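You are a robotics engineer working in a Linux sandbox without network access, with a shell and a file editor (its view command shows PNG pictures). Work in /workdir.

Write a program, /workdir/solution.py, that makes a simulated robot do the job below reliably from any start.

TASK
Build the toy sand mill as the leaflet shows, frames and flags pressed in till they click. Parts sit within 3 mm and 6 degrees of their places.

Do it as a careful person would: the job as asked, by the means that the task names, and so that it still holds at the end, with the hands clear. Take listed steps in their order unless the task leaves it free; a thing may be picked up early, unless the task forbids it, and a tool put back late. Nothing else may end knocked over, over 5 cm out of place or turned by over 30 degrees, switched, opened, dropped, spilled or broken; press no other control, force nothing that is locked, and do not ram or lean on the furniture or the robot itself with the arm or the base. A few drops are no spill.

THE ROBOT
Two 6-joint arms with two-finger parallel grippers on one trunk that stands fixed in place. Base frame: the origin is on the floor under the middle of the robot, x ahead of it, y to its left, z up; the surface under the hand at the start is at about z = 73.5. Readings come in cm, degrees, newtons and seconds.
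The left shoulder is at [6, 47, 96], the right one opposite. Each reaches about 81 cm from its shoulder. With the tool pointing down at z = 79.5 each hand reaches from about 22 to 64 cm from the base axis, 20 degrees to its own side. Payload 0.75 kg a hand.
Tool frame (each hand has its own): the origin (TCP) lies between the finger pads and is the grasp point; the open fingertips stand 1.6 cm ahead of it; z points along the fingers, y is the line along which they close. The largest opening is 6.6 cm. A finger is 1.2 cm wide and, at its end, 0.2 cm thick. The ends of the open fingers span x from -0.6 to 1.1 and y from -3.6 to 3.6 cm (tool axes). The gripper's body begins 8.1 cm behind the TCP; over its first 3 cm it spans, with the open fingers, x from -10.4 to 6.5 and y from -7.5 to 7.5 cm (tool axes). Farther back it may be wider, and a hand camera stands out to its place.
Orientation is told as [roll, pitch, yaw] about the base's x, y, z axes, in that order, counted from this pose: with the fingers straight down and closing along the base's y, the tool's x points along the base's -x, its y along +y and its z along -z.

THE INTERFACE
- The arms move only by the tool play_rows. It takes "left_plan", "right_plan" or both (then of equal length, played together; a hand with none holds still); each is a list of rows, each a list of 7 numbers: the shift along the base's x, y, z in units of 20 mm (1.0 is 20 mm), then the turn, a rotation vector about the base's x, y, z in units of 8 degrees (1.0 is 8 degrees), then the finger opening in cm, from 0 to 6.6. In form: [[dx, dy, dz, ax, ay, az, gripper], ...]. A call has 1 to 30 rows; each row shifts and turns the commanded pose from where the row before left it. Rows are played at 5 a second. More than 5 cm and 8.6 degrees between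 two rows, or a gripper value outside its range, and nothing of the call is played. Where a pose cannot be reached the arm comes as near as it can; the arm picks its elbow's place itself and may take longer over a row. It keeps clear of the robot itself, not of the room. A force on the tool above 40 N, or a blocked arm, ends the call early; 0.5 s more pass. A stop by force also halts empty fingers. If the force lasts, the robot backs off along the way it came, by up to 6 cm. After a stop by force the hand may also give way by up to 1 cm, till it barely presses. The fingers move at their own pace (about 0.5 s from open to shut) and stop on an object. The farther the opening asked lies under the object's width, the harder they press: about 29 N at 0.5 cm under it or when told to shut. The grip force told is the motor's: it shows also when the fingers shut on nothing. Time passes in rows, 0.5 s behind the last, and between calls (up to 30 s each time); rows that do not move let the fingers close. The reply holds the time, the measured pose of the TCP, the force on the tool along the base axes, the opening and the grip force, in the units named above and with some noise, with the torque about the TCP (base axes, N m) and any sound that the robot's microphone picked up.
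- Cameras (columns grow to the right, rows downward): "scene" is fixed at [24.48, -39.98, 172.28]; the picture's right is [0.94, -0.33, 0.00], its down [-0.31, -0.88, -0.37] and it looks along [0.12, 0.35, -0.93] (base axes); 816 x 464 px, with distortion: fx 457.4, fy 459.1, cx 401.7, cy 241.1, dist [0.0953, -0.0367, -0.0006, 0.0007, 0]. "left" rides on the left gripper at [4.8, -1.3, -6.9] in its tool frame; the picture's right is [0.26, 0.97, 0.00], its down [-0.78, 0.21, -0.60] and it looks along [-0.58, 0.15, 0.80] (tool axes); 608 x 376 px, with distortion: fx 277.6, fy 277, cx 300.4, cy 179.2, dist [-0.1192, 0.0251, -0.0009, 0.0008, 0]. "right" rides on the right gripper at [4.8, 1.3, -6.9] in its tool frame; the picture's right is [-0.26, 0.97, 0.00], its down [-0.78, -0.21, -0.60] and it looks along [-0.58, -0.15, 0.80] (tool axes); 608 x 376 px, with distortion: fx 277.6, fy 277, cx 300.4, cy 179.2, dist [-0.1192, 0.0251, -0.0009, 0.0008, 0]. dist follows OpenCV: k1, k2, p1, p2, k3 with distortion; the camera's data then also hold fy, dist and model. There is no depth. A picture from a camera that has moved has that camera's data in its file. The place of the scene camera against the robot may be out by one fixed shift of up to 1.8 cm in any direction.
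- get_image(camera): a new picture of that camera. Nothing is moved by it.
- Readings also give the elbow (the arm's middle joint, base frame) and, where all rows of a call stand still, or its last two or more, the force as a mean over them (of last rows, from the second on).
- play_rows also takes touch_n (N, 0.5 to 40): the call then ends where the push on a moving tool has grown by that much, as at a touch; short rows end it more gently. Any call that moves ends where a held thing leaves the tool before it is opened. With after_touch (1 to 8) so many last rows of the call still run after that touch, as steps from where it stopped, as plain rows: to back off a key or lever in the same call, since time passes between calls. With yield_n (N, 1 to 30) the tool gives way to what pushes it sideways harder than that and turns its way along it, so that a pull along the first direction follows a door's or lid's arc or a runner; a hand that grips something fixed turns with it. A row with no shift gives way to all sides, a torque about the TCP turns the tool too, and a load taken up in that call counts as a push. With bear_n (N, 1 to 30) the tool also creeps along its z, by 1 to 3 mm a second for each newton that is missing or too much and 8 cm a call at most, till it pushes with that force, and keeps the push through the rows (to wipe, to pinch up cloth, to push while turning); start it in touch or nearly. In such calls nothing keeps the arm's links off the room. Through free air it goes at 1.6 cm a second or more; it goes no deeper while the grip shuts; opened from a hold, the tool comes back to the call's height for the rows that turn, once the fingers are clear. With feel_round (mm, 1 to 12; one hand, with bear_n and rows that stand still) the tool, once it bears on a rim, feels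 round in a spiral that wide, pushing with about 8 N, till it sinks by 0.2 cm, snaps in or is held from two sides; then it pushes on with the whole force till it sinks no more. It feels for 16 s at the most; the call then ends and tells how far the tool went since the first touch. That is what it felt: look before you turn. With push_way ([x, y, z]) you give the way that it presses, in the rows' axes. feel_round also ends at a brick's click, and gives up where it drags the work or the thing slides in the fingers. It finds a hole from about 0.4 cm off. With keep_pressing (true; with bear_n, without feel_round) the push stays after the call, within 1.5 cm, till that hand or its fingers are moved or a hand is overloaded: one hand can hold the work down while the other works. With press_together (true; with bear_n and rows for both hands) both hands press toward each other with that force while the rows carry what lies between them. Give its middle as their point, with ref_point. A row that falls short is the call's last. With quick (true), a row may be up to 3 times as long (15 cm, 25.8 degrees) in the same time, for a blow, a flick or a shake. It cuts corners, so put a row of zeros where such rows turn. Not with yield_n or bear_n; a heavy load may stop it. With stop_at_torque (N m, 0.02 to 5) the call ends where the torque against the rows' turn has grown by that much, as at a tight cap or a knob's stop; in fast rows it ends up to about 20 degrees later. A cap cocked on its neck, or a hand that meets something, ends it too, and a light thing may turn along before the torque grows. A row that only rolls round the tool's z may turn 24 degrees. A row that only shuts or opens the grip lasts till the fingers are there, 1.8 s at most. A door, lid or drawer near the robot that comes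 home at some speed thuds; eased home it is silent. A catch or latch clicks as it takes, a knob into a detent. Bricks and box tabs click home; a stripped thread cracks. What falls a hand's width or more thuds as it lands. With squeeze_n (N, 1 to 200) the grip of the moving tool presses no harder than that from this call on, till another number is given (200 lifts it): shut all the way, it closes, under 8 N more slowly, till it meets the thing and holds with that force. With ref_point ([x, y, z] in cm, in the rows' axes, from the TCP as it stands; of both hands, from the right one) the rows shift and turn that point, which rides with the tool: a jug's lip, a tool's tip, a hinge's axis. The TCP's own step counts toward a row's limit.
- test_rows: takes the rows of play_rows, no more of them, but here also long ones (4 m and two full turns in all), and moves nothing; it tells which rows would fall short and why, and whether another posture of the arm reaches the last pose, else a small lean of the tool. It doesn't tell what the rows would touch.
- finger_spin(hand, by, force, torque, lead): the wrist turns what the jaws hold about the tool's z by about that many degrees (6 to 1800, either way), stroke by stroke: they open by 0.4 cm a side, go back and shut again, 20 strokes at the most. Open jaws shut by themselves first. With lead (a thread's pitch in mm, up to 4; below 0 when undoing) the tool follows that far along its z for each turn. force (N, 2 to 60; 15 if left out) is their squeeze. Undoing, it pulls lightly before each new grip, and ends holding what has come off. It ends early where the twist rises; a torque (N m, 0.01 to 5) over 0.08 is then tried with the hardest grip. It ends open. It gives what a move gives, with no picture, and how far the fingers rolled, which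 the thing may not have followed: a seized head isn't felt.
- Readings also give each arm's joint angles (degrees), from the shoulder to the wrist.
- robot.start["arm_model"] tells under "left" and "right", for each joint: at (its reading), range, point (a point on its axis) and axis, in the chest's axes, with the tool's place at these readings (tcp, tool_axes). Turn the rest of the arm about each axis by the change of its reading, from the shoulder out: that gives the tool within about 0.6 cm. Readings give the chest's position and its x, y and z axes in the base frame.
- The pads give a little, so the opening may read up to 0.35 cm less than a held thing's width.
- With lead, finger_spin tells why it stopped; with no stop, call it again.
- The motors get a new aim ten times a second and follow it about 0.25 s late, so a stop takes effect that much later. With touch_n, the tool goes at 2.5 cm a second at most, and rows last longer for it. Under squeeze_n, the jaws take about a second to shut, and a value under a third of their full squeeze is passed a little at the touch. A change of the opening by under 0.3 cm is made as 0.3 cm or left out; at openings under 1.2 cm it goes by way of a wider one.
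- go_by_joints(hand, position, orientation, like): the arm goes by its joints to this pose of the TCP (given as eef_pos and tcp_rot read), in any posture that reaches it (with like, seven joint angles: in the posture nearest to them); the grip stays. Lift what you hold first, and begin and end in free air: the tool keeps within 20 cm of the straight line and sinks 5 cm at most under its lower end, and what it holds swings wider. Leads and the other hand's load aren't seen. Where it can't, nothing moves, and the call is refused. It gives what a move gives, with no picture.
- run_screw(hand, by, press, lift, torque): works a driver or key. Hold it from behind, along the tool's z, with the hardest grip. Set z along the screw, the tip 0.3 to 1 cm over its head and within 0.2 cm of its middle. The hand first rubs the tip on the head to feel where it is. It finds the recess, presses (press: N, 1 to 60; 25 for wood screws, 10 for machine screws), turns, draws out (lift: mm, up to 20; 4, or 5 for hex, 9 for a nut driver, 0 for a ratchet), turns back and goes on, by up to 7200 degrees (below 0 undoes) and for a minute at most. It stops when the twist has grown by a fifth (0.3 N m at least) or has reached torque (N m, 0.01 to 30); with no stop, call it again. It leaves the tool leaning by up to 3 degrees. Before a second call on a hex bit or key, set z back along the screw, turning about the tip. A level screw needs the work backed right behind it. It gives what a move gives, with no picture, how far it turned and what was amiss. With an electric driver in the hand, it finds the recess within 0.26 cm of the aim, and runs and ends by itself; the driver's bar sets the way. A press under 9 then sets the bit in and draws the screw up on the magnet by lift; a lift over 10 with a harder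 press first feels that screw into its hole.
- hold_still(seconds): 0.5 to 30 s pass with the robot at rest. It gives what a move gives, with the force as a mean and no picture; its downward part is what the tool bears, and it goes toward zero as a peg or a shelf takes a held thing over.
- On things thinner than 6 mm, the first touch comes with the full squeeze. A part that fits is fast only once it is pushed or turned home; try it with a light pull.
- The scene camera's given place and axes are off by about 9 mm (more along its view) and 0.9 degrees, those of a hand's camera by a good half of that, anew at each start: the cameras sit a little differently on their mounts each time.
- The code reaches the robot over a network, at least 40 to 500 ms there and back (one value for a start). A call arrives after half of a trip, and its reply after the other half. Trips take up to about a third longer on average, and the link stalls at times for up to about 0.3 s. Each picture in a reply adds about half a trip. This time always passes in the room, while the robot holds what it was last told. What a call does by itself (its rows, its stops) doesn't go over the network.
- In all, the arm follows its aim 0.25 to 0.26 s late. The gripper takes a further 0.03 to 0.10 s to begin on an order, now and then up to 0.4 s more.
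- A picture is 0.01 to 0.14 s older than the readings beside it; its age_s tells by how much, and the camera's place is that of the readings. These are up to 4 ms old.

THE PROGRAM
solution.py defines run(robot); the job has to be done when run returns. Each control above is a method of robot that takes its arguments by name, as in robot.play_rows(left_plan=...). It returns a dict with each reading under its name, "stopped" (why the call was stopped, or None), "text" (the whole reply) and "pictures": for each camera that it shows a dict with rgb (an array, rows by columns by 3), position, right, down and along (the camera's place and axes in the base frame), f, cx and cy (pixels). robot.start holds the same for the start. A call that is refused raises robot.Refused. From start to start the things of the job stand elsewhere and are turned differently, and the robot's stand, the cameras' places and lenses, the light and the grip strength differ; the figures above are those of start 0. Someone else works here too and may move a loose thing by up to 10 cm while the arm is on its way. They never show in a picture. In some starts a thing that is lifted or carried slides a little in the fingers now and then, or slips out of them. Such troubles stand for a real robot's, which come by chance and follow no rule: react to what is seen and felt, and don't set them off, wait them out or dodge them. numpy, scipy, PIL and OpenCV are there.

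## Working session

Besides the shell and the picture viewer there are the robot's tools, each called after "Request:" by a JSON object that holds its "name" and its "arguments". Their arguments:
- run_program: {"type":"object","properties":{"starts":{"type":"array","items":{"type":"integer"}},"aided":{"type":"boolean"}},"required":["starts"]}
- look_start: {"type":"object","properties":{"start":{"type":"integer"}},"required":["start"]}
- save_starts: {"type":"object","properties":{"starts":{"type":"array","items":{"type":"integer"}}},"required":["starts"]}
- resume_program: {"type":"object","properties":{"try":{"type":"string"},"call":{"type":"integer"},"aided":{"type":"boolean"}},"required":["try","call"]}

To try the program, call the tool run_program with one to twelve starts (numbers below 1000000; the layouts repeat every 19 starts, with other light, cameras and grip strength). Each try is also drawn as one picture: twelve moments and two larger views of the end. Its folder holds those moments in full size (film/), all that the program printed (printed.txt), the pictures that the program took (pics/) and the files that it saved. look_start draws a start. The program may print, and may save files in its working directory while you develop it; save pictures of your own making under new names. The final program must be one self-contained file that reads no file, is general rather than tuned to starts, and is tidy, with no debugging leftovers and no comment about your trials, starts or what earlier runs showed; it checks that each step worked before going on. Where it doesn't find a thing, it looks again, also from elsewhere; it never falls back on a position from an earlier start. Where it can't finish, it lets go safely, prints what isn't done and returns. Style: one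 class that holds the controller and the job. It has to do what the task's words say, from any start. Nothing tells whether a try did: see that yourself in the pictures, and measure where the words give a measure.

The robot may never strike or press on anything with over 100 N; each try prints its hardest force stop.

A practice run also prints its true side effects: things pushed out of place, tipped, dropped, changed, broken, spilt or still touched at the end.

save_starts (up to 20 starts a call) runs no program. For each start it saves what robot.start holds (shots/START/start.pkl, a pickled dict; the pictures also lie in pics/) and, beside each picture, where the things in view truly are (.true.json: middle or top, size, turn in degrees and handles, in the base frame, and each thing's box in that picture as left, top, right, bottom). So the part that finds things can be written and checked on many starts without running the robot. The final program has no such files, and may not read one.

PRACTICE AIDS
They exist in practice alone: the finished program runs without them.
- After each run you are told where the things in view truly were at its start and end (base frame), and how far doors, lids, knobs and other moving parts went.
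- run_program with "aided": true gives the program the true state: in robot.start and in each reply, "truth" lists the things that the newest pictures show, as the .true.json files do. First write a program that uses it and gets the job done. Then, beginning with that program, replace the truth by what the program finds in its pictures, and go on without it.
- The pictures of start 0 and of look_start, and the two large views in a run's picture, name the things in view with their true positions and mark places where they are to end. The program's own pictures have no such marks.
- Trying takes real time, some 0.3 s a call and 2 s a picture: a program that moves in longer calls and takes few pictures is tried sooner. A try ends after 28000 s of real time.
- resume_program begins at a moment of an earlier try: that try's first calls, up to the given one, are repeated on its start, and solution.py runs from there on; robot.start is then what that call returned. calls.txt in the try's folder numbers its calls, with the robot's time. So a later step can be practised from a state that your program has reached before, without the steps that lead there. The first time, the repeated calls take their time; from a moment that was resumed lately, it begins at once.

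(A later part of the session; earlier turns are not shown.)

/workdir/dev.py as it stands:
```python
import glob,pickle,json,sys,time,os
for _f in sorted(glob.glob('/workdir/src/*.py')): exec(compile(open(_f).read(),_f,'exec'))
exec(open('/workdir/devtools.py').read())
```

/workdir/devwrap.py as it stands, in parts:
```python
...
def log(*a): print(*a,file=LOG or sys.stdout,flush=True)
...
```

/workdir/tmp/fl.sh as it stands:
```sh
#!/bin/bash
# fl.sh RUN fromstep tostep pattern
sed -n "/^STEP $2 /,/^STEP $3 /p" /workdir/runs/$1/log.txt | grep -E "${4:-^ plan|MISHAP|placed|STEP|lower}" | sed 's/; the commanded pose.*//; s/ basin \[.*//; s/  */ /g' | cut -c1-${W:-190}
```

```bash
cd /workdir && W=170 tmp/fl.sh 023_start44 7 8 'plan|picked|lower|placed|MISHAP|fit#' | head -70
```

```text
 plan [316 t442 cpu128] purple wheel [ 39.27 -23.05 77.19] right [ 39.6 -23. 79.8] yaw0 tilt0 roll-0 w 2.6 direct
 fit#53 purple wheel s0.80 n112 [-0.07 -0.06 -0.08 0.44 -1.78 0.04] | views [0.8]
 fit#54 purple wheel s0.75 n104 [-0.15 -0.11 0.09 0.18 6.35 -0.14] | views [0.75]
 fit#55 purple wheel s0.76 n239 [ 0.05 0.06 -0.11 1.69 1.28 0.7 ] | views [0.77 0.74]
 fit#56 purple wheel held s0.78 n89 [-0.02 0.02 -0.08 0.12 0.06 -0.31] | views [0.78]
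 picked [329 t460 cpu129] w 2.69 m0.81 [-0.05 -0.02 0.01 -1.49 0. -0.33]
 fit#57 purple wheel held s0.76 n159 [-0. -0.03 0.03 0.48 -3.82 0.41] | base s0.96 [-0.06 -0.03 0.03 -0.31 -0.19 0.31] | views [0.83 0.64]
 fit#58 purple wheel held s0.77 n163 [ 0.01 0. -0.01 0.02 -7.27 0.06] | base s0.96 [ 0.05 -0. -0.02 0.08 -0.11 -0.26] | views [0.84 0.59]
 lower [350 t489 cpu131] False [0.04 0.05 0.01]
 fit#59 purple wheel held s0.70 n148 [ 0.02 0.03 -0.04 -0.51 3.26 -0.42] | base s0.96 [-0.01 -0.04 0.02 0.15 -0.12 -0.15] | views [0.79 0.75]
 fit#60 purple wheel held s0.73 n158 [ 0. 0.01 -0.02 -0.25 -1.53 -0.01] | base s0.97 [-0.04 -0.01 0.01 -0.03 0.11 0. ] | views [0.82 0.67]
 lower [372 t512 cpu134] False [ 0.38 -0.33 0.13]
 fit#61 purple wheel held s0.76 n160 [-0. -0. 0.01 0.13 -0.44 0.01] | base s0.98 [ 0.02 0. -0.03 -0.13 0.04 -0.15] | views [0.81 0.74]
 fit#62 purple wheel held s0.76 n164 [ 0.01 0.01 -0.02 -0.05 -0.75 -0.07] | base s0.98 [-0.01 0.01 0.02 -0.05 0.03 0.06] | views [0.8 0.72]
 lower [393 t534 cpu136] False [ 0.67 -0.48 -0.05]
 fit#63 purple wheel held s0.76 n164 [-0.02 -0.03 0.04 0.33 1.45 0.17] | base s0.96 [ 0.01 -0.01 -0.04 -0.1 -0.05 -0.04] | views [0.8 0.75]
 fit#64 purple wheel held s0.75 n161 [ 0.01 0.02 -0.04 -0.41 -1.81 -0.09] | base s0.98 [-0.01 0.01 0.05 0.07 0.02 -0.02] | views [0.79 0.72]
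 lower [411 t552 cpu139] False [ 0.47 -0.33 0.12]
 fit#65 purple wheel held s0.74 n155 [ 0. -0.01 0.02 0.29 -0.5 -0.01] | base s0.97 [-0.02 -0.02 -0.03 -0.02 0.03 0.09] | views [0.78 0.74]
 fit#66 purple wheel held s0.73 n153 [-0. 0. -0. 0.04 -1.05 0.1 ] | base s0.97 [-0.01 0.02 -0. -0.01 -0.01 0.01] | views [0.82 0.75]
 lower [429 t570 cpu140] False [ 0.29 -0.18 0.07]
 fit#67 purple wheel held s0.73 n156 [ 0.01 0. -0.01 0.02 1.72 -0.14] | base s0.97 [ 0. -0.03 0.01 -0.03 -0.03 0.11] | views [0.81 0.74]
 fit#68 purple wheel held s0.72 n153 [-0.02 -0.01 0.02 -0.05 -2.75 0.13] | base s0.97 [ 0.02 0.03 0. 0.01 -0.01 -0.14] | views [0.82 0.74]
 lower [446 t587 cpu143] False [ 0.06 -0.1 0.14]
 fit#69 purple wheel held s0.71 n152 [ 0. 0. 0. 0.02 1.71 -0.11] | base s0.96 [-0.02 -0.02 -0. -0. -0. 0.1 ] | views [0.81 0.76]
 fit#70 purple wheel held s0.78 n167 [-0.01 -0.02 0.02 0.24 2.97 0.16] | base s0.96 [ 0.01 0. -0.01 -0.03 -0.03 0. ] | views [0.81 0.76]
 lower [463 t603 cpu145] False [ 0.66 -0.59 0.16]
 placed [465 t605 cpu145] purple wheel [5.4 0.54] [ 0.27 -0.03 2.66] [123. 122.4 7. ] TRUE [ 0.86 -0.83 18.8 ] y-1 t25
MISHAP [465 t605 cpu145] the purple wheel does not go in
 lower [483 t627 cpu146] True [-0.25 -0.09 -0.07]
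 placed [485 t632 cpu146] purple wheel [0.21 0.26] [ 39.34 -22.6 77.43] [-10.2 -13.2 90.1] TRUE [ 0.86 -0.83 18.8 ] y-1 t25
 plan [485 t632 cpu146] purple wheel [ 39.34 -22.6 77.43] right [ 39.6 -22.7 80.1] yaw1 tilt-0 roll2 w 2.6 direct
 fit#71 purple wheel s0.89 n124 [ 0.01 -0.1 -0.08 -2.19 -1.66 -0.86] | views [0.89]
 fit#72 purple wheel s0.88 n122 [-0.01 -0.11 -0.03 -1.86 -2.32 -0.76] | views [0.88]
 fit#73 purple wheel s0.85 n270 [ 0.02 0.15 -0.14 -0.56 -4.37 -0.12] | views [0.88 0.83]
 fit#74 purple wheel held s0.78 n91 [-0.02 -0.02 -0.15 -2.1 6.76 -1.02] | views [0.78]
 picked [498 t647 cpu147] w 2.69 m0.81 [-0.07 -0.02 -0.2 -1.54 0. -0.97]
 fit#75 purple wheel held s0.81 n179 [ 0.01 -0.02 -0. 0.45 3.27 0.11] | base s0.98 [ 0.08 0.17 0.04 -0.14 0.06 -0.42] | views [0.85 0.67]
 fit#76 purple wheel held s0.78 n164 [-0. 0.01 -0. -0.06 -0.12 0.07] | base s0.96 [-0.01 -0.01 0.03 0.02 0.11 0.31] | views [0.79 0.69]
 lower [519 t671 cpu149] True [ 0.25 -0.16 -0.13]
 fit#77 purple wheel s0.75 n123 [ 0.08 -0.04 -0.1 0.2 0.63 0.18] | base s0.96 [ 0. 0.04 0.03 0.13 -0.19 -0.39] | views [0.81 0.75]
 placed [524 t676 cpu150] purple wheel [0.09 0.56] [ 0.06 -0.02 13.71] [ 1. -47.4 173.5] TRUE [ 0.07 -0.07 13.7 ] y-1 t11
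```

```bash
cd /workdir && W=170 tmp/fl.sh 023_start44 7 8 'lower| at |travel' | head -60; grep -E '^ placed' runs/023_start44/log.txt | cut -c1-200 | head -9; cat src/d_parts.py
```

```text
 travel [317 t446 cpu128] r [ 35.7 -24.2 86.8] yaw30 tilt-0 roll0 q [ 38. 14. 111. 0. 55. 7.] err 0.3 0.4
 travel [319 t449 cpu128] r [ 39.2 -23.1 84.8] yaw0 tilt0 roll0 q [ 36. 21. 103. -0. 55. 36.] err 0.3 0.1
 travel [331 t469 cpu129] r [35.5 -6. 96.4] yaw44 tilt1 roll-1 q [55. 30. 64. -1. 84. 11.] err 0.3 0.2
 travel [332 t471 cpu129] l [30.1 6.9 97.2] yaw-75 tilt30 roll0 q [ 55. 6. 105. 15. 42. -29.] err 0.3 0.5
 at [0.08 0.11 4.45]
 at [0.16 0.15 4.49]
 at [0.13 0.1 4.47]
 at [0.05 0.11 4.52]
 at [-0.06 -0.01 4.53]
 at [0.04 0.13 4.15]
 at [-0.04 0.03 3.32]
 at [0.12 0.19 3.22]
 at [0.1 0.22 2.76]
 at [0.1 0.23 2.73]
 lower [350 t489 cpu131] False [0.04 0.05 0.01]
 at [0.1 0.23 4.51]
 at [-0.01 -0.01 4.59]
 at [0.12 0.08 3.97]
 at [0.16 0.19 3.9 ]
 at [0.13 0.16 2.97]
 at [0.15 0.2 2.82]
 at [0.19 0.22 2.66]
 at [0.14 0.24 2.1 ]
 at [0.11 0.22 1.68]
 at [0.09 0.2 1.28]
 at [0.09 0.16 0.65]
 at [0.1 0.16 0.61]
 lower [372 t512 cpu134] False [ 0.38 -0.33 0.13]
 at [0.09 0.37 4.42]
 at [0.07 0.24 4.68]
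 at [-0.01 0.05 4.58]
 at [0.03 0.09 3.94]
 at [0.13 0.1 3.94]
 at [0.06 0.16 3.1 ]
 at [0.04 0.16 2.82]
 at [0.09 0.26 2.52]
 at [0.07 0.2 2.06]
 at [0.06 0.23 1.59]
 at [0.03 0.16 1.64]
 lower [393 t534 cpu136] False [ 0.67 -0.48 -0.05]
 at [0.1 0.25 4.52]
 at [-0. 0.11 4.8 ]
 at [-0.02 0.09 4.19]
 at [0.05 0.17 5.04]
 at [0.07 0.16 4.3 ]
 at [0.01 0.1 4.25]
 at [0.01 0.11 4.29]
 at [0.16 0.27 4.19]
 lower [411 t552 cpu139] False [ 0.47 -0.33 0.12]
 at [0.02 0.24 4.45]
 at [0.03 0.27 4.94]
 at [0.03 0.05 4.74]
 at [-0.05 0.09 4.06]
 at [0.03 0.15 3.53]
 at [-0. 0.08 3.03]
 at [0.04 0.13 2.84]
 at [0.07 0.23 2.82]
 lower [429 t570 cpu140] False [ 0.29 -0.18 0.07]
 at [0.16 0.21 4.38]
 at [0.2 0.25 4.37]
 placed [53 t101 cpu95] basin [0.11 0.12] [34.99 -3.98 73.61] [ -0.    0.1 -44.9] TRUE [0.  0.  0.8] y0 t0 basin [41.9, -1.8, 76.5] 64.0
 placed [92 t150 cpu101] cup [0.07 0.17] [-0.   -0.06  0.42] [  0.2   0.  -15.5] TRUE [0.  0.  1.3] y135 t0 basin [34.9, -4.0, 74.3] -45.0
 placed [128 t197 cpu105] red frame [0.05 0.26] [ 4.25 -0.    1.58] [   0.     0.2 -179.8] TRUE [-16.4   34.79   6.1 ] y-45 t0 [ 4.17 -0.07  5.6 ] y0 t0 basin [35.0, -4.0, 74.3] -45.0
 placed [163 t241 cpu109] red frame [0.04 0.34] [-4.2  -0.01  1.57] [  0.5  -0.  179.8] TRUE [-4.24  0.    5.6 ] y0 t0 [ 4.17 -0.07  5.6 ] y0 t0 basin [35.1, -4.2, 74.3] -45.0
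 placed [208 t298 cpu113] yellow wheel [0.13 0.26] [ 0.14 -0.05  5.82] [   0.4  -26.5 -177.9] TRUE [ 0.   -0.14  5.8 ] y0 t11 basin [35.1, -4.2, 74.3] -46.0
 placed [243 t349 cpu118] green deck [0.12 0.14] [-0.04 -0.14  9.65] [ 0.1 -0.1 -0. ] TRUE [-0.07 -0.07 10.2 ] y0 t0 basin [35.1, -4.3, 74.3] -46.0
 placed [281 t399 cpu123] orange frame [0.02 0.23] [ 4.18  0.01 10.81] [  -0.2    0.1 -179.8] TRUE [ 4.17  0.   13.7 ] y0 t0 [-4.64 22.55  5.  ] y-44 t0 basin [35.0, -4.2, 74.3] -46.0
 placed [316 t442 cpu127] orange frame [0.01 0.38] [-4.16 -0.03 10.8 ] [  -0.    -0.2 -179.6] TRUE [ 4.24 -0.07 13.7 ] y0 t0 [-4.17 -0.14 13.7 ] y0 t0 basin [35.1, -4.2, 74.3] -46.0
 placed [465 t605 cpu145] purple wheel [5.4  0.54] [ 0.27 -0.03  2.66] [123.  122.4   7. ] TRUE [ 0.86 -0.83 18.8 ] y-1 t25 basin [35.1, -4.2, 74.3] -46.0
# ------------------------------------------------------------------------------------- parts

Z_TO_X = np.array([[0.0, 0, 1], [1, 0, 0], [0, 1, 0]])
SPAN = 4.2      # Distance of the frames and of the flags from the middle of the mill.
PEG = 1.76      # Distance of a frame's pegs from its middle.
PENNANT = 0.2   # Thickness of a pennant.
TABLE = 73.5
BOARD, BOARD_HALF = 0.9, (14, 11.5)     # The two boards on which the parts are laid out.
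# Holes on the boards in which parts can stand.
FRAME_STANDS = [(9, y, 2.1) for y in (-8.7, -2.9, 2.9, 8.7)]
FLAG_STANDS = (10, -SPAN, 2.1), (10, SPAN, 2.1)
FUNNEL_STAND = -8.5, -7, 2.3


def off_the_clutter(points):
    """How far points, counted from the middle of the boards, are from the tubs, the leaflet and the side walls."""
    x, y, z = points[:, 0], np.abs(points[:, 1]), points[:, 2]
    tubs, leaflet = (11 - x, 42.5 - y, z - 11), (23 + 0.4 * z - x, y - 22, z - 28)
    return np.min([np.max(tubs, 0), np.max(leaflet, 0), 61.5 - y], 0)


def box(half_x, half_y, low, high, x=0.0, y=0.0, holes=()):
    return block(rectangle(half_x, half_y, low, x, y), rectangle(half_x, half_y, high, x, y), blind=holes)


def slot_hole(half_x, half_y, top, bottom, x=0.0, y=0.0):
    return [rectangle(half_x, half_y, z, x, y) for z in (top, bottom)]


def round_hole(radius, top, bottom, x=0.0, y=0.0, count=14):
    return [circle(radius, z, x, count) + y * Y for z in (top, bottom)]


def basin_faces():
    profile = (0.5, 0), (0.1, 0.25), (0, 1.3), (0.22, 1.3), (0.42, 0.65), (0.57, 0.46), (0.82, 0.4)
    faces = loft([rounded(8.5 - inset, 6 - inset, 2 - inset, z) for inset, z in profile])
    for x in (-SPAN, SPAN):
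        faces += box(1.1, 2.59, 0.4, 1.6, x, holes=[slot_hole(0.53, 1.04, 1.6, 0.55, x)])
    return faces + lathe([(2.19, 0.4), (2.19, 0.9), (2.1, 0.9), (2.1, 0.401)])


def frame_faces(height, slot):
    half = [(2.2, 0), (2.2, height), (0.78, height), (0.38, height - 0.6), (0.38, slot)]
    faces = placed(plate(np.array(half + [(-y, z) for y, z in half[::-1]]), 0.395), Z_TO_X)
    for y in (-PEG, PEG):
        faces += loft([rectangle(size, size, height + z, 0, y) for size, z in ((0.35, 0), (0.35, 0.7), (0.22, 0.9))])
    return faces + loft([rectangle(size, size + 0.5, z) for size, z in ((0.26, -0.9), (0.39, -0.73), (0.39, 0))])


def deck_faces(sockets):
    holes = [slot_hole(0.53, 0.53, 1.2, 0, x, y) for x in (-SPAN, SPAN) for y in (-PEG, PEG)]
    return block(rectangle(5.6, 2.6, 0), rectangle(5.6, 2.6, 1.2), holes + [round_hole(1.05, 1.2, 0, count=20)], sockets)


def wheel_faces(radius):
    faces = lathe([(0.3, -4.9), (0.3, -3.6), (0.65, -3.6), (0.65, 3.6), (0.3, 3.6), (0.3, 4.9)], 14)
    for z in (-1.3, 1.15):
        faces += lathe([(radius, z), (radius, z + 0.15)])
    return placed(faces, Z_TO_X)


def funnel_faces():
    return lathe([(0.76, -1.1), (0.85, -0.9), (0.85, 0), (1.4, 0), (1.4, 0.4), (0.87, 0.4), (2.9, 2.7), (2.9, 4.0),
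                  (2.65, 4.0), (2.65, 2.8), (0.62, 0.5)])


def sieve_faces():
    faces = lathe([(2.37, -0.8), (2.5, 0), (2.9, 0), (2.9, 0.3), (2.18, 0.3), (2.15, -0.7)])
    return faces + lathe([(0.6, -0.7), (0.6, 1.82), (0.52, 1.9)], 16)


def flag_faces():
    faces = lathe([(0.22, -0.9), (0.29, -0.75), (0.29, 0), (0.63, 0), (0.63, 0.3), (0.29, 0.3), (0.29, 7.53)], 14)
    return faces + placed(plate(np.array([(0.29, 5.46), (2.54, 6.44), (0.29, 7.35)]), PENNANT / 2), turn(90 * X))


def frame_board_faces():
    faces = box(*BOARD_HALF, 0, BOARD)
    for x, y, z in FRAME_STANDS:
        faces += box(2.5, 1.2, BOARD, z, x, y, [slot_hole(1.04, 0.53, z, 1.05, x, y)])
    return faces


def wheel_board_faces():
    x, y, z = FUNNEL_STAND
    faces = box(*BOARD_HALF, 0, BOARD) + box(2, 2, BOARD, z, x, y, [round_hole(1.05, z, 1, x, y)])
    faces += box(1.2, 6.5, BOARD, 2.1, 10, 0, [round_hole(0.44, z, 1, x, y) for x, y, z in FLAG_STANDS])
    for x, top in ((-9.5, 5.1), (0, 4.4)):
        for y in (4.8 - SPAN, 4.8 + SPAN):
            faces += box(1.2, 0.4, BOARD, top, x, y)
    return faces


def grip(point, yaw, tilt, depth, width, cost=0.0):
    """A way to hold a part: the pads close on `point`, which lies `depth` behind the fingertips.

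    With no yaw they close along the part's y, and a tilt lowers the hand's camera.
    """
    tool = pose(point, attitude(yaw, tilt)) @ pose((-0.3, 0, depth - FINGERTIP))
    return SimpleNamespace(tool=tool, width=width, cost=cost + min((tilt / 35) ** 2, 3))


def kind(name, colour, faces, grips=(), entry=0.9, foot=-0.9, axis=None, flips=True, rests=(), core=None, clicks=False):
    """What there is to know of one kind of part.

    entry: how far it sinks into its place.  foot: height of what enters first.
    axis: about which it is round.  flips: whether half a turn about its z leaves it the same.
    rests: rotation vectors of the ways it can lie other than upright.  core: a mesh that hides.
    """
    spins = [np.eye(3)] if axis is None else [turn(axis * spin) for spin in range(0, 360, 15)]
    twins = spins + [spin @ turn(180 * Z) for spin in spins if flips and axis is not Z]
    return SimpleNamespace(
        name=name, colour=colour, mesh=mesh(faces), cloud=cloud_of(faces), core=core and mesh(core), grips=grips,
        entry=entry, foot=foot * Z, axis=axis, flips=flips, twins=[pose(rotation=twin) for twin in twins],
        rests=[0 * Z, *rests], clicks=clicks)


def frame_kind(colour, height, slot):
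    grips = [grip((height - 1.3) * Z, 0, tilt, 1.0, 4.4) for tilt in range(-45, 46, 5)]
    grips += [grip((height - 2.0) * Z, 0, tilt, 0.1, 4.4) for tilt in (-60, -50, 50, 60)]
    return kind(colour + " frame", colour, frame_faces(height, slot), grips, rests=[90 * Y, 90 * X], clicks=True)


def deck_kind(colour, sockets):
    grips = [grip((x, 0, 0.75), 0, tilt, 0.45, 5.2, abs(x)) for tilt in range(-40, 41, 5) for x in (0, -1.5, 1.5)]
    return kind(colour + " deck", colour, deck_faces(sockets), grips, foot=0, rests=[180 * X, 90 * X])


def wheel_kind(colour, radius, entry):
    grips = [grip((radius / 2 + 0.5) * Z, 90, 0, radius / 2 - 0.55, 2.6)]
    core = placed(lathe([(radius - 0.1, -1.15), (radius - 0.1, 1.15)]), Z_TO_X)
    return kind(colour + " wheel", colour, wheel_faces(radius), grips, entry, 0, X, rests=[12 * radius * Y], core=core)


def flag_grips():
    """Grips on the pole, to stand a flag up, and grips on the pennant, whose flat sides fix how it is turned."""
    across = [side + roll for side in (90, 270) for roll in range(-30, 31, 15)]
    on_pole = [grip(height * Z, yaw, sign * tilt, 0.25, 0.6, height / 3 + 3 * (sign < 0 and tilt < 70))
               for height, yaw, tilt, sign in product((1.6, 4.2), across, range(45, 121, 15), (-1, 1))]
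    return on_pole + [grip((1.3, 0, 6.4), yaw, tilt, 0.4, PENNANT, cost) for yaw, tilt, cost in (
        (180, 0, 3), (180, 10, 1), (180, 20, 0), (180, 30, 0), (0, 0, 3), (0, -10, 3))]


TILTS = range(-40, 41, 10)
KINDS = {each.name: each for each in (
    kind("frame board", "wood", frame_board_faces(), flips=False),
    kind("wheel board", "wood", wheel_board_faces(), flips=False),
    kind("basin", "blue", basin_faces(), entry=1.0, foot=0, grips=[
        grip((x, 0, 1.2), yaw, tilt, 0.45, width, width / 10) for x in (-SPAN, SPAN)
        for yaw, width in ((0, 5.2), (180, 5.2), (90, 2.2), (-90, 2.2)) for tilt in TILTS]),
    kind("cup", "pink", lathe([(1.78, 0), (2.1, 1.8), (1.86, 1.8), (1.62, 0.32)]), entry=0.5, foot=0, axis=Z,
         rests=[180 * X, 80 * X], grips=[grip(1.6 * Z, 0, tilt, 0.7, 4.2) for tilt in TILTS]),
    frame_kind("red", 8.0, 3.9),
    frame_kind("orange", 5.8, 2.6),
    deck_kind("green", [slot_hole(0.53, 1.04, 1.2, 0.2, x) for x in (-SPAN, SPAN)]),
    deck_kind("white", [round_hole(0.44, 1.2, 0.2, x) for x in (-SPAN, SPAN)]),
    wheel_kind("yellow", 3.0, 5.0),
    wheel_kind("purple", 2.3, 4.2),
    kind("funnel", "red", funnel_faces(), entry=1.1, foot=-1.1, axis=Z, rests=[60 * X, 90 * X, 180 * X],
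         grips=[grip(3.35 * Z, 0, tilt, 0.7, 5.8) for tilt in range(-100, 101, 10)]),
    kind("sieve", "yellow", sieve_faces(), entry=0.8, foot=-0.8, axis=Z, rests=[145 * X],
         grips=[grip(1.3 * Z, 0, tilt, 0.6, 1.2) for tilt in TILTS]),
    kind("flag", "green", flag_faces(), flag_grips(), flips=False, rests=[92 * X, -92 * X], clicks=True),
)}

# The leaflet's steps: each part, its height over the basin's bottom, and what it sits on.
# The basin's label is at its -y, and the pennants point to its +x.
LEAFLET = (("cup", 0.4, "basin"), ("red frame", 1.6, "basin"), ("yellow wheel", 5.8, "red frame"),
           ("green deck", 9.6, "red frame"), ("orange frame", 10.8, "green deck"), ("purple wheel", 13.7, "orange frame"),
           ("white deck", 16.6, "orange frame"), ("flag", 17.8, "white deck"), ("funnel", 17.8, "white deck"),
           ("sieve", 21.8, "funnel"))


def levelled(its_kind, place):
    """The pose of a round part, spun so that one of its cross axes is level."""
    if its_kind.axis is None:
        return place
    axis = place[:3, :3] @ its_kind.axis
    level = unit(np.cross(Z, axis) if abs(axis[2]) < 0.99 else np.cross(axis, X))
    columns = (np.cross(level, axis), level, axis) if its_kind.axis is Z else (axis, level, np.cross(axis, level))
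    return pose(place[:3, 3], np.array(columns).T)


def squared(place, normal):
    """A flag's pose, spun so that its pennant lies flat on a surface with this normal."""
    return place @ pose(rotation=turn(wrap(2 * heading(normal @ place[:3, :3]) - 180) / 2 * Z))


def nearest_twin(its_kind, place, wanted):
    """Of the poses that look the same as this one, that which is turned most like the wanted one."""
    twin = max((place @ twin for twin in its_kind.twins), key=lambda each: np.trace(each[:3, :3].T @ wanted[:3, :3]))
    if its_kind.axis is None:
        return twin
    return pose(place[:3, 3], turn(swing(wanted[:3, :3] @ its_kind.axis, twin[:3, :3] @ its_kind.axis)) @ wanted[:3, :3])


def misfit(its_kind, place, wanted):
    """How far, in cm and degrees, the middle of a part is from where it is wanted."""
    twin, middle = nearest_twin(its_kind, place, wanted), pose(its_kind.mesh.middle)
    return norm(offset(twin @ middle, wanted @ middle).reshape(2, 3), axis=1)


def thing(its_kind, its_pose, base=None):
    """A part or a board.  If it rides on a base, the basin or a hand, its pose is in the base's axes."""
    return SimpleNamespace(kind=its_kind, pose=its_pose, base=base, seat=None, lost=False, stiffness=None, hand=None)


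def carrier_of(part, view=None):
    """Pose of what the part rides on, now or at the time of a view."""
    if part.base is None:
        return np.eye(4)
    return view.tools[part.base.hand] if view and part.base.hand else part.base.pose


def place_of(part, view=None):
    return carrier_of(part, view) @ part.pose


def middle_of(part):
    return apply(place_of(part), part.kind.mesh.middle)


def foot_of(part):
    return apply(part.pose, part.kind.foot)


def off_board(board, points):
    """How far each point lies outside a board's edge."""
    return (np.abs(apply(inv(board.pose), points)[:, :2]) - BOARD_HALF).max(1)


def attach(part, base):
    place = place_of(part)
    part.base = base
    part.pose = inv(carrier_of(part)) @ place
```

```bash
cd /workdir && S=500 C=2 PAD=25 python tmp/vf.py 023_start44 60 76
```

```text
60 purple wheel 0.73 [35.2  -5.68 92.62] [  0.    0.7 133.9]
76 purple wheel 0.78 [35.36 -5.45 92.47] [-14.3 -34.1 129.7]
```

View /workdir/tmp/m.png

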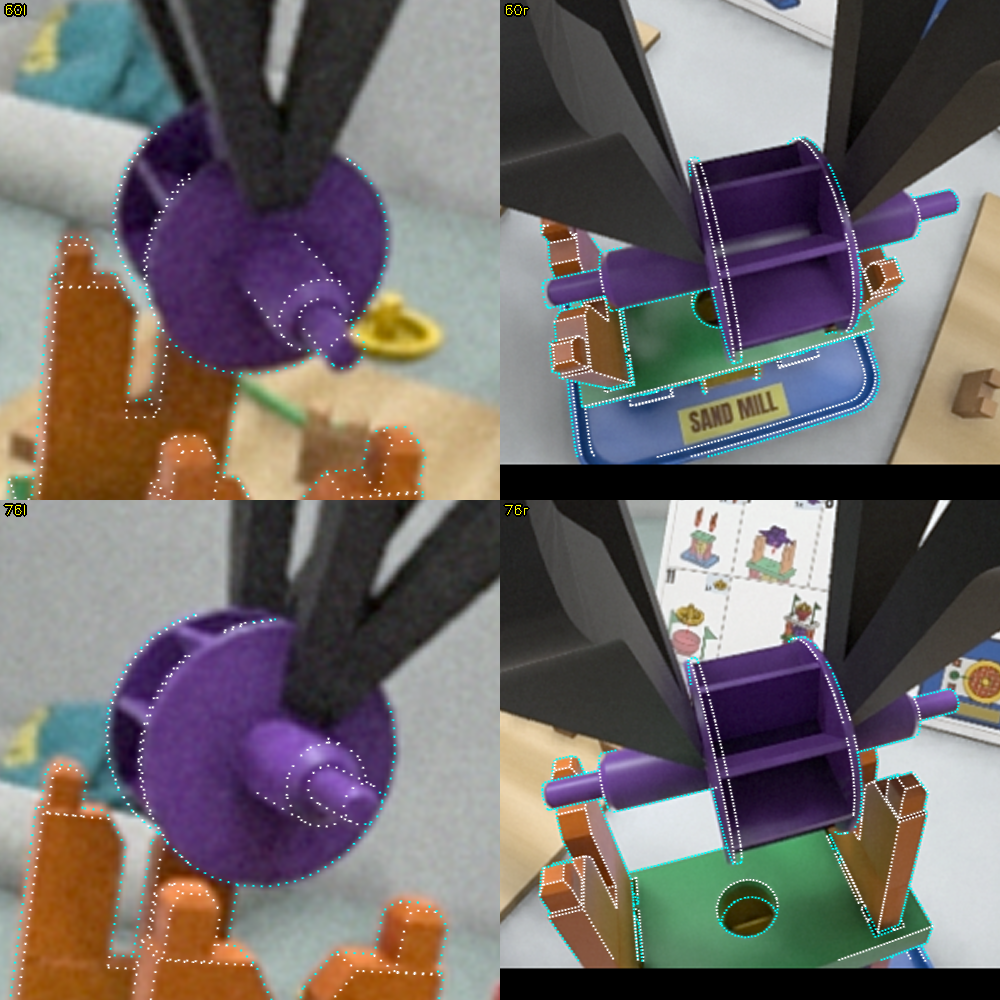

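```bash
cd /workdir && sed -n 278,515p src/g_robot.py; cat src/b_kin.py
```

```text
        return (np.minimum(beside, centres[:, 2] - self.floor(centres) + 0.6) - radius - need).min()

    def route(self, arm, tool):
        """The lowest way to a pose over all that stands between: joint stops, and whether it is clear."""
        hand, tree, load = arm.hand, self.obstacles(), self.load_of(arm)
        other, width = self.arms[OTHER[hand]], max(arm.width, arm.opening)
        its_balls = arm_balls(other.hand, other.q, other.width)
        points = load and apply(load.pose, thinned(load.kind.cloud, 1.2))
        end, best = inverse(hand, tool), None
        if end is None:
            raise RuntimeError(f"the {hand} arm does not reach that far")
        for more in (None, 0, 3, 6, 10, 14, 19, 25):
            top = max(arm.pose[2, 3], tool[2, 3]) + (more or 0)
            stops = [inverse(hand, raised(hand, p, top - p[2, 3])) for p in (arm.pose, tool) if top > p[2, 3] + 0.5]
            stops = [np.clip(q, JOINT_LOW, JOINT_HIGH) for q in stops if more is not None] + [end]
            balls = [arm_balls(hand, q, width, points) for q in [arm.q] + joint_path(hand, [arm.q] + stops, 2.5)]
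            gaps = np.array([gap_between(each, its_balls) for each in balls])
            spare = np.array([self.room(each, tree) for each in balls])
            gone = np.cumsum([0] + [norm(b - a, axis=1).mean() for a, b in zip(balls, balls[1:])])
            need = np.minimum(np.minimum(spare[0] + 0.25 * gone, spare[-1] + 0.25 * (gone[-1] - gone)) - 0.5, 2.0)
            margin = min((spare - need).min(), (gaps.min() + 1 - min(HANDS_APART, gaps[0])) / 2)
            if margin > -0.1:
                return stops, True
            if not best or margin > best[0] + 0.1:
                best = margin, stops
        return best[1], False

    def travel(self, arm, tool):
        """Takes a hand to a pose in free air.  The other one makes way if it has to."""
        stops, clear = self.route(arm, tool)
        other = self.arms[OTHER[arm.hand]]
        if not clear and norm(offset(other.pose, self.parked(other))[:3]) > 3:
            self.glide(other, self.route(other, self.parked(other))[0], 3.0)
            stops, _ = self.route(arm, tool)
        self.glide(arm, stops, 2.2 if self.load_of(arm) else 3.5)
        if norm(offset(arm.pose, tool)[:3]) > 0.35:
            self.reset_command(arm)

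    @staticmethod
    def parked(arm):
        return pose((32, -38 * SIDE[arm.hand], 103), attitude(18 * SIDE[arm.hand]))

    def park(self, arm):
        self.travel(arm, self.parked(arm))

    # ---------------------------------------------------------------------------- fine moves

    def nudge(self, arm, tool, point):
        """One short step toward a pose.  What counts most is a point given in the tool's axes.  Returns what is left."""
        here, there = arm.pose @ pose(point), tool @ pose(point)
        weight = np.array([50, 50, 30, 3, 3, 4])
        slope = weight[:, None] * jacobian(arm.hand, arm.q, here[:3, 3])
        way = np.linalg.solve(slope.T @ slope + 2 * np.eye(6), slope.T @ (weight * offset(here, there)))
        self.glide(arm, [arm.q + way], 0.7, 1)
        return offset(arm.pose @ pose(point), there)

    def settle(self, arm, tool, point, tolerance, tries=5):
        """Steps till the point is within the tolerance and the hand is straight.  Where the joints stick, it aims beyond."""
        beyond, last = 0 * Z, 0 * Z
        for _ in range(tries):
            error = self.nudge(arm, moved(tool, beyond), point)
            aside = (error[:3] - beyond) * (1, 1, 0)
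            if norm(aside) < tolerance and abs(error[2]) < 0.25 and norm(error[3:]) < 1:
                break
            stuck = norm(aside - last) < 0.5 * norm(last)
            beyond, last = np.clip(beyond + 0.8 * aside, -0.25, 0.25) * stuck, aside

    def lift(self, arm, by, step=0.5):
        """Moves the hand straight from where it is."""
        count = int(norm(by) / 1.5) + 1
        stops = [inverse(arm.hand, moved(arm.pose, by * (k + 1) / count)) for k in range(count)]
        if any(q is None or q[2] < JOINT_LOW[2] - 6 for q in stops):
            stops = [inverse(arm.hand, raised(arm.hand, arm.pose, by[2]))]
        self.glide(arm, stops, step)

    def push(self, arm, q, point, force, rows=3):
        """Winds up the soft joints so that, at these angles, a point presses with this force and no other."""
        slope = jacobian(arm.hand, q, point)[:3]
        wind = np.degrees(np.degrees(slope.T @ force) / 100 / SPRING)
        start, end = inverse(arm.hand, arm.command), inverse(arm.hand, self.command_for(arm, q + wind, wind))
        self.play(arm, [forward(arm.hand, each) for each in np.linspace(start, end, rows + 1)[1:]])

    # ------------------------------------------------------------------------------ planning

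    @staticmethod
    def site(its_pose, base=None, supports=()):
        """A place for a part, in the axes of its base."""
        return SimpleNamespace(pose=its_pose, base=base, supports=supports)

    @staticmethod
    def site_pose(site):
        """Where a site is now, following the parts on which it lies."""
        shifts = [offset(site.pose, each.pose @ inv(each.seat) @ site.pose) for each in site.supports if each.kind.axis is None]
        shifts += [np.r_[apply(each.pose, apply(inv(each.seat), site.pose[:3, 3])) - site.pose[:3, 3], 0 * Z]
                   for each in site.supports if each.kind.axis is Z]
        return carrier_of(site) @ moved(site.pose, *np.mean(shifts or [np.zeros(6)], 0).reshape(2, 3))

    def way_in(self, part, site, hand):
        """The shifts from a site through which a hand brings a part: from above and from its own side.

        The funnel and the sieve come down beside the mill and go in level, under a pennant.
        """
        along, across = carrier_of(site)[:3, :2].T
        inward = unit((SHOULDER[hand] - self.site_pose(site)[:3, 3]) * (1, 1, 0))
        sideways = np.cross(Z, inward)
        lead = 0.8 * inward + np.copysign(0.65, sideways @ along) * sideways
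        way = [1.6 * lead + 2.2 * Z, 1.1 * lead + 0.9 * Z]
        if site.base is self.basin and part.kind.name in ("funnel", "sieve"):
            beside = along + np.copysign(3.2, across @ inward) * across
            way = [beside + 4.5 * Z, beside + 0.55 * Z, 0.55 * beside + 0.4 * Z]
        return np.array(way + [0.55 * lead + 0.38 * Z]) + part.kind.entry * Z

    def sunk(self, points, inset=-0.15):
        """How far the lowest of these points is under the floor."""
        return (self.floor(points, inset) - points[:, 2]).max()

    def grounded(self, part):
        """The place of a loose part.  If it lies on its side, a small error of its height is taken out."""
        depth = self.sunk(apply(part.pose, part.kind.cloud), 0.5)
        return moved(part.pose, depth * Z) if abs(depth) < 0.7 and part.pose[2, 2] < 0.9 else part.pose

    def hold_option(self, hand, tool, width, way):
        """What a tool pose and its way cost the arm, with the joint angles along it."""
        if tool[2, 2] > -0.3 or abs(tool[2, 1]) > 0.65 or posture(hand, tool) is None:
            return np.inf, tool, ()
        rise = max(self.sunk(apply(tool, fingertips(width))), 0)
        joints = [posture(hand, moved(tool, shift)) for shift in (rise * Z, *way)]
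        cost = max(map(strain, joints)) + 2 * (1 + tool[2, 2]) + 12 * tool[2, 1] ** 2 + (6 * rise if rise < 0.4 else np.inf)
        cost += 40 * max(tool[2, 2] + 0.58, 0) + 60 * tool[2, 1] ** 4 + 1.5 * max(2.5 - off_the_body(moved(tool, way[0])), 0)
        cost += sum(4 * (norm(offset(tool, bad).reshape(2, 3), axis=1) < (8, 20)).all() for bad in self.bad_poses)
        return cost, tool, joints

    def holds(self, part, place, ways, slack, grips=None, least=-0.2):
        """The hands and grips that can hold a part in this place and along each hand's way, with cost and tool pose."""
        place = levelled(part.kind, place)
        tree, around, found = self.obstacles(part, [thing(part.kind, place)]), self.obstacles(part), {}
        hands = [hand for hand in ways if norm(place[:3, 3] - SHOULDER[hand]) < 82]
        twins = [pose()] if part is self.basin else part.kind.twins
        for hand, each in product(hands, grips or part.kind.grips):
            width, best = min(each.width + slack, WIDEST), np.inf
            options = [self.hold_option(hand, place @ twin @ each.tool, width, ways[hand]) for twin in twins]
            for cost, tool, joints in sorted(options, key=lambda option: option[0]):
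                if cost >= best:
                    break
                spare = self.room(arm_balls(hand, joints[0], width), tree)
                for q in joints[1:] if spare > least else ():
                    spare = min(spare, self.room(arm_balls(hand, q, each.width), around))
                cost += 14 * max(0.4 - spare, 0) ** 2
                if spare > least and cost < best:
                    best, found[hand, id(each)] = cost, SimpleNamespace(cost=cost + each.cost / 2, tool=tool, grip=each)
        return found

    def site_holds(self, part, site):
        """The same for a site.  Into the mill a flag goes only by its pennant."""
        ways, in_mill = {hand: self.way_in(part, site, hand)[:-1] for hand in SIDE}, site.base is self.basin
        grips = [each for each in part.kind.grips if in_mill and each.width == PENNANT]
        return self.holds(part, self.site_pose(site), ways, LEAST_SLACK if in_mill else SLACK, grips)

    @staticmethod
    def link(here, there):
        """The cheapest hold that two places have in common, and its cost."""
        return min(((here[key].cost + there[key].cost, key) for key in here if key in there), default=(np.inf, None))

    def free_spots(self, part):
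        """Level spots with room around them, the best first, each with the height of its floor."""
        spots = np.array([(x, y, TABLE + 2) for x in np.arange(max(self.near_edge(), 27), 51) for y in range(-56, 48)])
        room = np.min([self.obstacles(part).query(spots)[0], off_the_clutter(spots - self.middle()) - 6,
                       norm(spots[:, :2], axis=1) - 28], 0).clip(max=10)
        for board in self.boards:
            room[np.abs(off_board(board, spots)) < 0.5 * (part.kind.mesh.high - part.kind.mesh.low).max()] = 0
        shoulder = min(SHOULDER.values(), key=lambda each: norm(each - middle_of(part)))
        merit = room - 0.4 * np.maximum(np.abs(norm((spots - shoulder)[:, :2], axis=1) - 40) - 6, 0)
        merit -= 0.04 * norm(spots - middle_of(part), axis=1)
        for _ in range(4):
            spot = spots[merit.argmax()]
            merit[norm(spots - spot, axis=1) < 8] = -np.inf
            yield np.r_[spot[:2], self.floor(spot[None])]

    def stopovers(self, part):
        """Batches of places where a part can be put down to be taken anew: in its stands, then on free spots."""
        its_kind, tree = part.kind, self.obstacles(part)
        board, stands, yaws = {"flag": (1, FLAG_STANDS, range(0, 360, 45)), "funnel": (1, [FUNNEL_STAND], [0]),
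                               "frame": (0, FRAME_STANDS, [90])}.get(its_kind.name.split()[-1], (0, (), ()))
        board = self.boards[board]
        yield [self.site(pose(stand, turn(yaw * Z)), board) for stand in stands for yaw in yaws
               if tree.query(apply(board.pose, stand + 1.5 * Z))[0] > 1.3]
        places = [place for rest, place in resting_poses(its_kind, 45) if rest or not stands]
        for spot in self.free_spots(part):
            yield [self.site(moved(place, spot - np.r_[apply(place, its_kind.mesh.middle)[:2], TABLE]))
                   for place in places]

    def plan(self, part, goal):
        """The next move of a part toward a site: the arm, the grip, the tool pose and where it goes first."""
        here = self.holds(part, self.grounded(part), dict.fromkeys(SIDE, [2.5 * Z]), SLACK)
        here = here or self.holds(part, self.grounded(part), dict.fromkeys(SIDE, [2.5 * Z]), LEAST_SLACK, least=-0.4)
        ends = [SimpleNamespace(site=goal, holds=self.site_holds(part, goal), cost=0.0)]

        def cheapest(start):
            return min(((self.link(start, end.holds)[0] + end.cost, k) for k, end in enumerate(ends)))

        for batch in self.stopovers(part) if here and part is not self.basin else ():
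            if cheapest(here)[0] < 14 + 10 * (len(ends) > 1):
                break
            stops = [SimpleNamespace(site=site, holds=self.site_holds(part, site), cost=np.inf) for site in batch]
            ends += stops
            for stop in ends[1:] * 2:
                stop.cost = min(stop.cost, cheapest(stop.holds)[0] + 4)
        cost, best = cheapest(here)
        if cost == np.inf:
            self.lose(part, "cannot be taken to its place from where it seems to lie")
        key = self.link(here, ends[best].holds)[1]
        return self.arms[key[0]], here[key].grip, here[key].tool, ends[best].site

    # ------------------------------------------------------------------------------- picking

    def spot(self, part, view):
        """Finds a loose part in a close view, where it was or nearby."""
        others, middle = self.others(part), middle_of(part)
        shift = shift_to_fit(view, [part], middle, 1.2)
        finds = [thing(part.kind, moved(part.pose, shift)) for _ in range(2)]
        for find, reaches in zip(finds, ((10, 6, 4, 3, 2), (4, 4, 3, 2))):
            refine(find, [view], others, reaches)
        best = max(finds, key=likelihood)
        rival = search([view], part.kind, others, middle[:2] + [[-12], [12]])
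        if rival and likelihood(rival) > 1.25 * likelihood(best):
            best = rival
        if best.merit < 0.28:
            self.lose(part, "is not where it was")
        part.pose = nearest_twin(part.kind, best.pose, part.pose)

    def come_near(self, part, goal):
        """Plans a move and looks at the part from close by, anew if that shows it elsewhere."""
        for _ in range(3):
            arm, hold, tool, site = self.plan(part, goal)
            planned, middle, yaw = part.pose, middle_of(part), heading(tool[:, 1]) - 90
            yaw += np.copysign(30, wrap(heading(middle - SHOULDER[arm.hand]) - yaw))
            vantage, arm.opening = self.vantage(arm, middle, yaw, 19), WIDEST
            self.travel(arm, raised(arm.hand, tool, 10) if vantage is None else vantage)
# -------------------------------------------------------------------------------------- arms

SIDE = {"left": -1, "right": 1}
OTHER = {"left": "right", "right": "left"}
SHOULDER = {hand: np.array([6.0, -47.0 * side, 96.0]) for hand, side in SIDE.items()}
UPPER_ARM, FOREARM, HAND = np.array([5.955, 0.0, 30.0]), 30.0, 19.975
# The joint angles that are planned with, and those that may be asked for at all.
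JOINT_LOW, JOINT_HIGH = np.array([[-168.0, -55, 24, -168, 9, -168], [168, 68, 165, 168, 121, 168]])
JOINT_RANGE = np.array([[-174.0, -100, 15, -174, -100, -174], [174, 69.6, 175, 174, 125, 174]])
DOWN = np.diag([-1.0, 1.0, -1.0])
BULK = (0, 0, -HAND), (0, -6.3, -9.3), (0, 6.3, -9.3), (5.4, 0, -7.7), (-9.2, 0, -11.8)     # A hand's outmost points.


def chain(hand, q):
    """Tool pose at these joint angles, with a point on each joint's axis and the axes."""
    point, rotation = SHOULDER[hand], np.eye(3)
    points, axes = [], []
    roll = SIDE[hand] * Z
    links = (0 * Z, UPPER_ARM, FOREARM * Z, 0 * Z, 0 * Z, HAND * Z)
    for value, axis, link in zip(q, (roll, Y, Y, roll, Y, roll), links):
        points.append(point)
        axes.append(rotation @ axis)
        rotation = rotation @ turn(axis * value)
        point = point + rotation @ link
    return pose(point, rotation), np.array(points), np.array(axes)


def forward(hand, q):
    return chain(hand, q)[0]


def jacobian(hand, q, point):
    """Shift of a point that rides with the tool, and the tool's turn, per degree of each joint."""
    _, points, axes = chain(hand, q)
    return np.vstack([np.radians(np.cross(axes, point - points)).T, axes.T])


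def inverse(hand, tool):
    """Joint angles for a tool pose, elbow up and wrist bent down; None if it is too far off."""
    wrist = tool[:3, 3] - HAND * tool[:3, 2] - SHOULDER[hand]
    span, upper = norm(wrist), norm(UPPER_ARM)
    if not 10 < span < upper + FOREARM:
        return None
    crank = angle(UPPER_ARM, Z)
    lift = np.degrees(np.arccos((upper ** 2 + span ** 2 - FOREARM ** 2) / (2 * upper * span)))
    bend = np.degrees(np.arccos((span ** 2 - upper ** 2 - FOREARM ** 2) / (2 * upper * FOREARM)))
    waist, shoulder, elbow = heading(wrist), angle(wrist, Z) - lift - crank, bend + crank
    rest = (turn(Z * waist) @ turn(Y * (shoulder + elbow))).T @ tool[:3, :3]
    side = SIDE[hand]
    return np.array([side * waist, shoulder, elbow, side * heading(rest[:, 2]), angle(rest[:, 2], Z),
                     side * heading([-rest[2, 0], rest[2, 1]])])


def attitude(yaw, tilt=0.0):
    """The tool pointing down, then leaning so that its fingers point to the heading `yaw`."""
    return turn(Z * yaw) @ turn(-Y * tilt) @ DOWN


def off_the_body(tool):
    """How much farther from the robot's own body a hand is than it has to be."""
    x, y, _ = apply(tool, BULK).T
    return min(np.hypot(x, y).min() - 20, x.min() - 14.5)


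def posture(hand, tool):
    """Joint angles for a tool pose if the arm can take it with some room to spare, else None."""
    q = inverse(hand, tool)
    return q if q is not None and (JOINT_LOW < q).all() and (q < JOINT_HIGH).all() and off_the_body(tool) > 0 else None


def strain(q):
    """How awkward a posture is: a stretched elbow, a straight wrist, much roll, a joint near its end."""
    if q is None:
        return np.inf
    near_the_end = max(5 - min((q - JOINT_LOW).min(), (JOINT_HIGH - q).min()), 0)
    return ((max(50 - q[2], 0) / 15) ** 2 + (max(35 - q[4], 0) / 14) ** 2
            + (q[3] / 110) ** 2 + (q[5] / 140) ** 4 + 0.6 * near_the_end)


def raised(hand, tool, height):
    """The tool pose swung up about the shoulder by about that height, which keeps it in reach."""
    wrist = tool[:3, 3] - HAND * tool[:3, 2] - SHOULDER[hand]
    return moved(tool, turn(unit(np.cross(wrist, Z)) * np.degrees(height / norm(wrist))) @ wrist - wrist)


def lag(q, way):
    """How far the soft joints stay from their command, by weight and by friction, after a move of this way."""
    upper, lower, roll, bend = np.sin(np.radians([q[1] + angle(UPPER_ARM, Z), q[1] + q[2], q[3], q[4]]))
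    sag = np.array([0, 0.85 * upper + 0.67 * lower, 0.62 * lower, -0.34 * lower * roll * bend, 0, 0])
    friction = np.array([0.13, 0.14 + 0.46 * (upper + lower), 0.4, 0.17, 0.15, 0.12])
    return sag - friction * np.tanh(way / 0.1)


def joint_path(hand, stops, step):
    """Joint angles through these stops, so close that the tool goes about `step` from one to the next."""
    path = []
    for a, b in zip(stops, stops[1:]):
        poses = [forward(hand, q) for q in np.linspace(a, b, 5)]
        shift, rotation = sum(norm(offset(*pair).reshape(2, 3), axis=1) for pair in zip(poses, poses[1:]))
        path += list(np.linspace(a, b, int(max(shift / step, rotation / 7.5)) + 2)[1:])
    return path
```

```bash
cd /workdir && cat > tmp/lw.py <<'E'
import sys,re,glob
for d in sorted(glob.glob('runs/%s*'%sys.argv[1])):
    tr=[];step=-1
    for l in open(d+'/log.txt'):
        if l.startswith('STEP'): step=int(l.split()[1])
        if l.startswith('     at'): tr.append([float(x) for x in re.findall(r'-?[\d.]+',l)])
        if l.startswith('  lower'):
            if 'False' in l or len(sys.argv)>2 and str(step) in sys.argv[2:]: print(d[9:],step,l.split()[1],l.split()[4],' '.join('(%.0f,%.0f,%.0f)'%tuple(100*x for x in t) for t in tr[-6:]))
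            tr=[]
E
python tmp/lw.py 023
```

```text
start10 5 [266 False (12,1,123) (12,-0,122) (1,5,131) (12,-17,121)
start10 9 [462 False (22,-7,131) (25,-6,130) (6,-4,134) (18,-3,92) (16,-4,90)
start18 7 [341 False (-5,5,457) (-1,9,435) (1,13,367) (3,16,344) (2,16,284) (4,15,268)
start18 9 [429 False (4,5,126) (24,7,102) (25,8,100)
start18 9 [440 False (6,-2,115) (12,-2,92) (19,-3,84)
start18 9 [453 False (1,6,113) (11,2,116) (6,2,118) (3,1,89) (17,1,86)
start18 9 [469 False (-12,1,128) (16,7,122) (-6,5,105) (2,6,131) (25,8,98) (28,8,97)
start18 9 [513 False (9,17,120) (1,3,138) (6,1,84) (10,6,83)
start18 9 [526 False (12,5,135) (4,-1,135) (18,9,96) (16,10,87)
start18 10 [629 False (9,9,110) (15,5,129) (6,10,131) (2,4,131) (10,15,86) (15,21,87)
start18 10 [642 False (12,12,130) (11,12,132) (-4,-3,127) (10,16,89) (12,19,89)
start18 10 [658 False (-5,-20,130) (19,11,123) (7,3,123) (-2,12,84) (7,31,83) (18,46,82)
start18 10 [674 False (6,10,137) (-10,-14,135) (6,7,118) (5,3,119) (8,12,85) (9,15,84)
start19 2 [178 False (12,-15,127) (-17,16,128) (-1,-4,129) (18,-14,102) (7,-12,68) (10,-21,58)
start19 7 [402 False (5,-2,235) (6,1,187) (9,5,148) (5,1,104) (4,2,61) (12,8,57)
start19 9 [486 False (3,15,116) (4,9,108) (-5,-1,111) (6,19,85) (11,12,63) (14,10,59)
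start39 10 [529 False (14,-10,118) (11,-5,123) (1,-7,125) (20,-7,89) (20,-3,81) (22,-4,76)
start41 10 [572 False (3,14,126) (2,14,126) (-9,-5,99) (1,7,133) (10,4,99) (16,12,93)
start44 7 [350 False (-6,-1,453) (4,13,415) (-4,3,332) (12,19,322) (10,22,276) (10,23,273)
start44 7 [372 False (19,22,266) (14,24,210) (11,22,168) (9,20,128) (9,16,65) (10,16,61)
start44 7 [393 False (6,16,310) (4,16,282) (9,26,252) (7,20,206) (6,23,159) (3,16,164)
start44 7 [411 False (-2,9,419) (5,17,504) (7,16,430) (1,10,425) (1,11,429) (16,27,419)
start44 7 [429 False (3,5,474) (-5,9,406) (3,15,353) (-0,8,303) (4,13,284) (7,23,282)
start44 7 [446 False (20,25,437) (-18,-18,459) (11,24,447) (-0,5,454) (7,16,383) (5,14,409)
start44 7 [463 False (4,23,457) (-2,8,451) (6,20,454) (12,25,458) (-1,5,459) (5,16,460)
```

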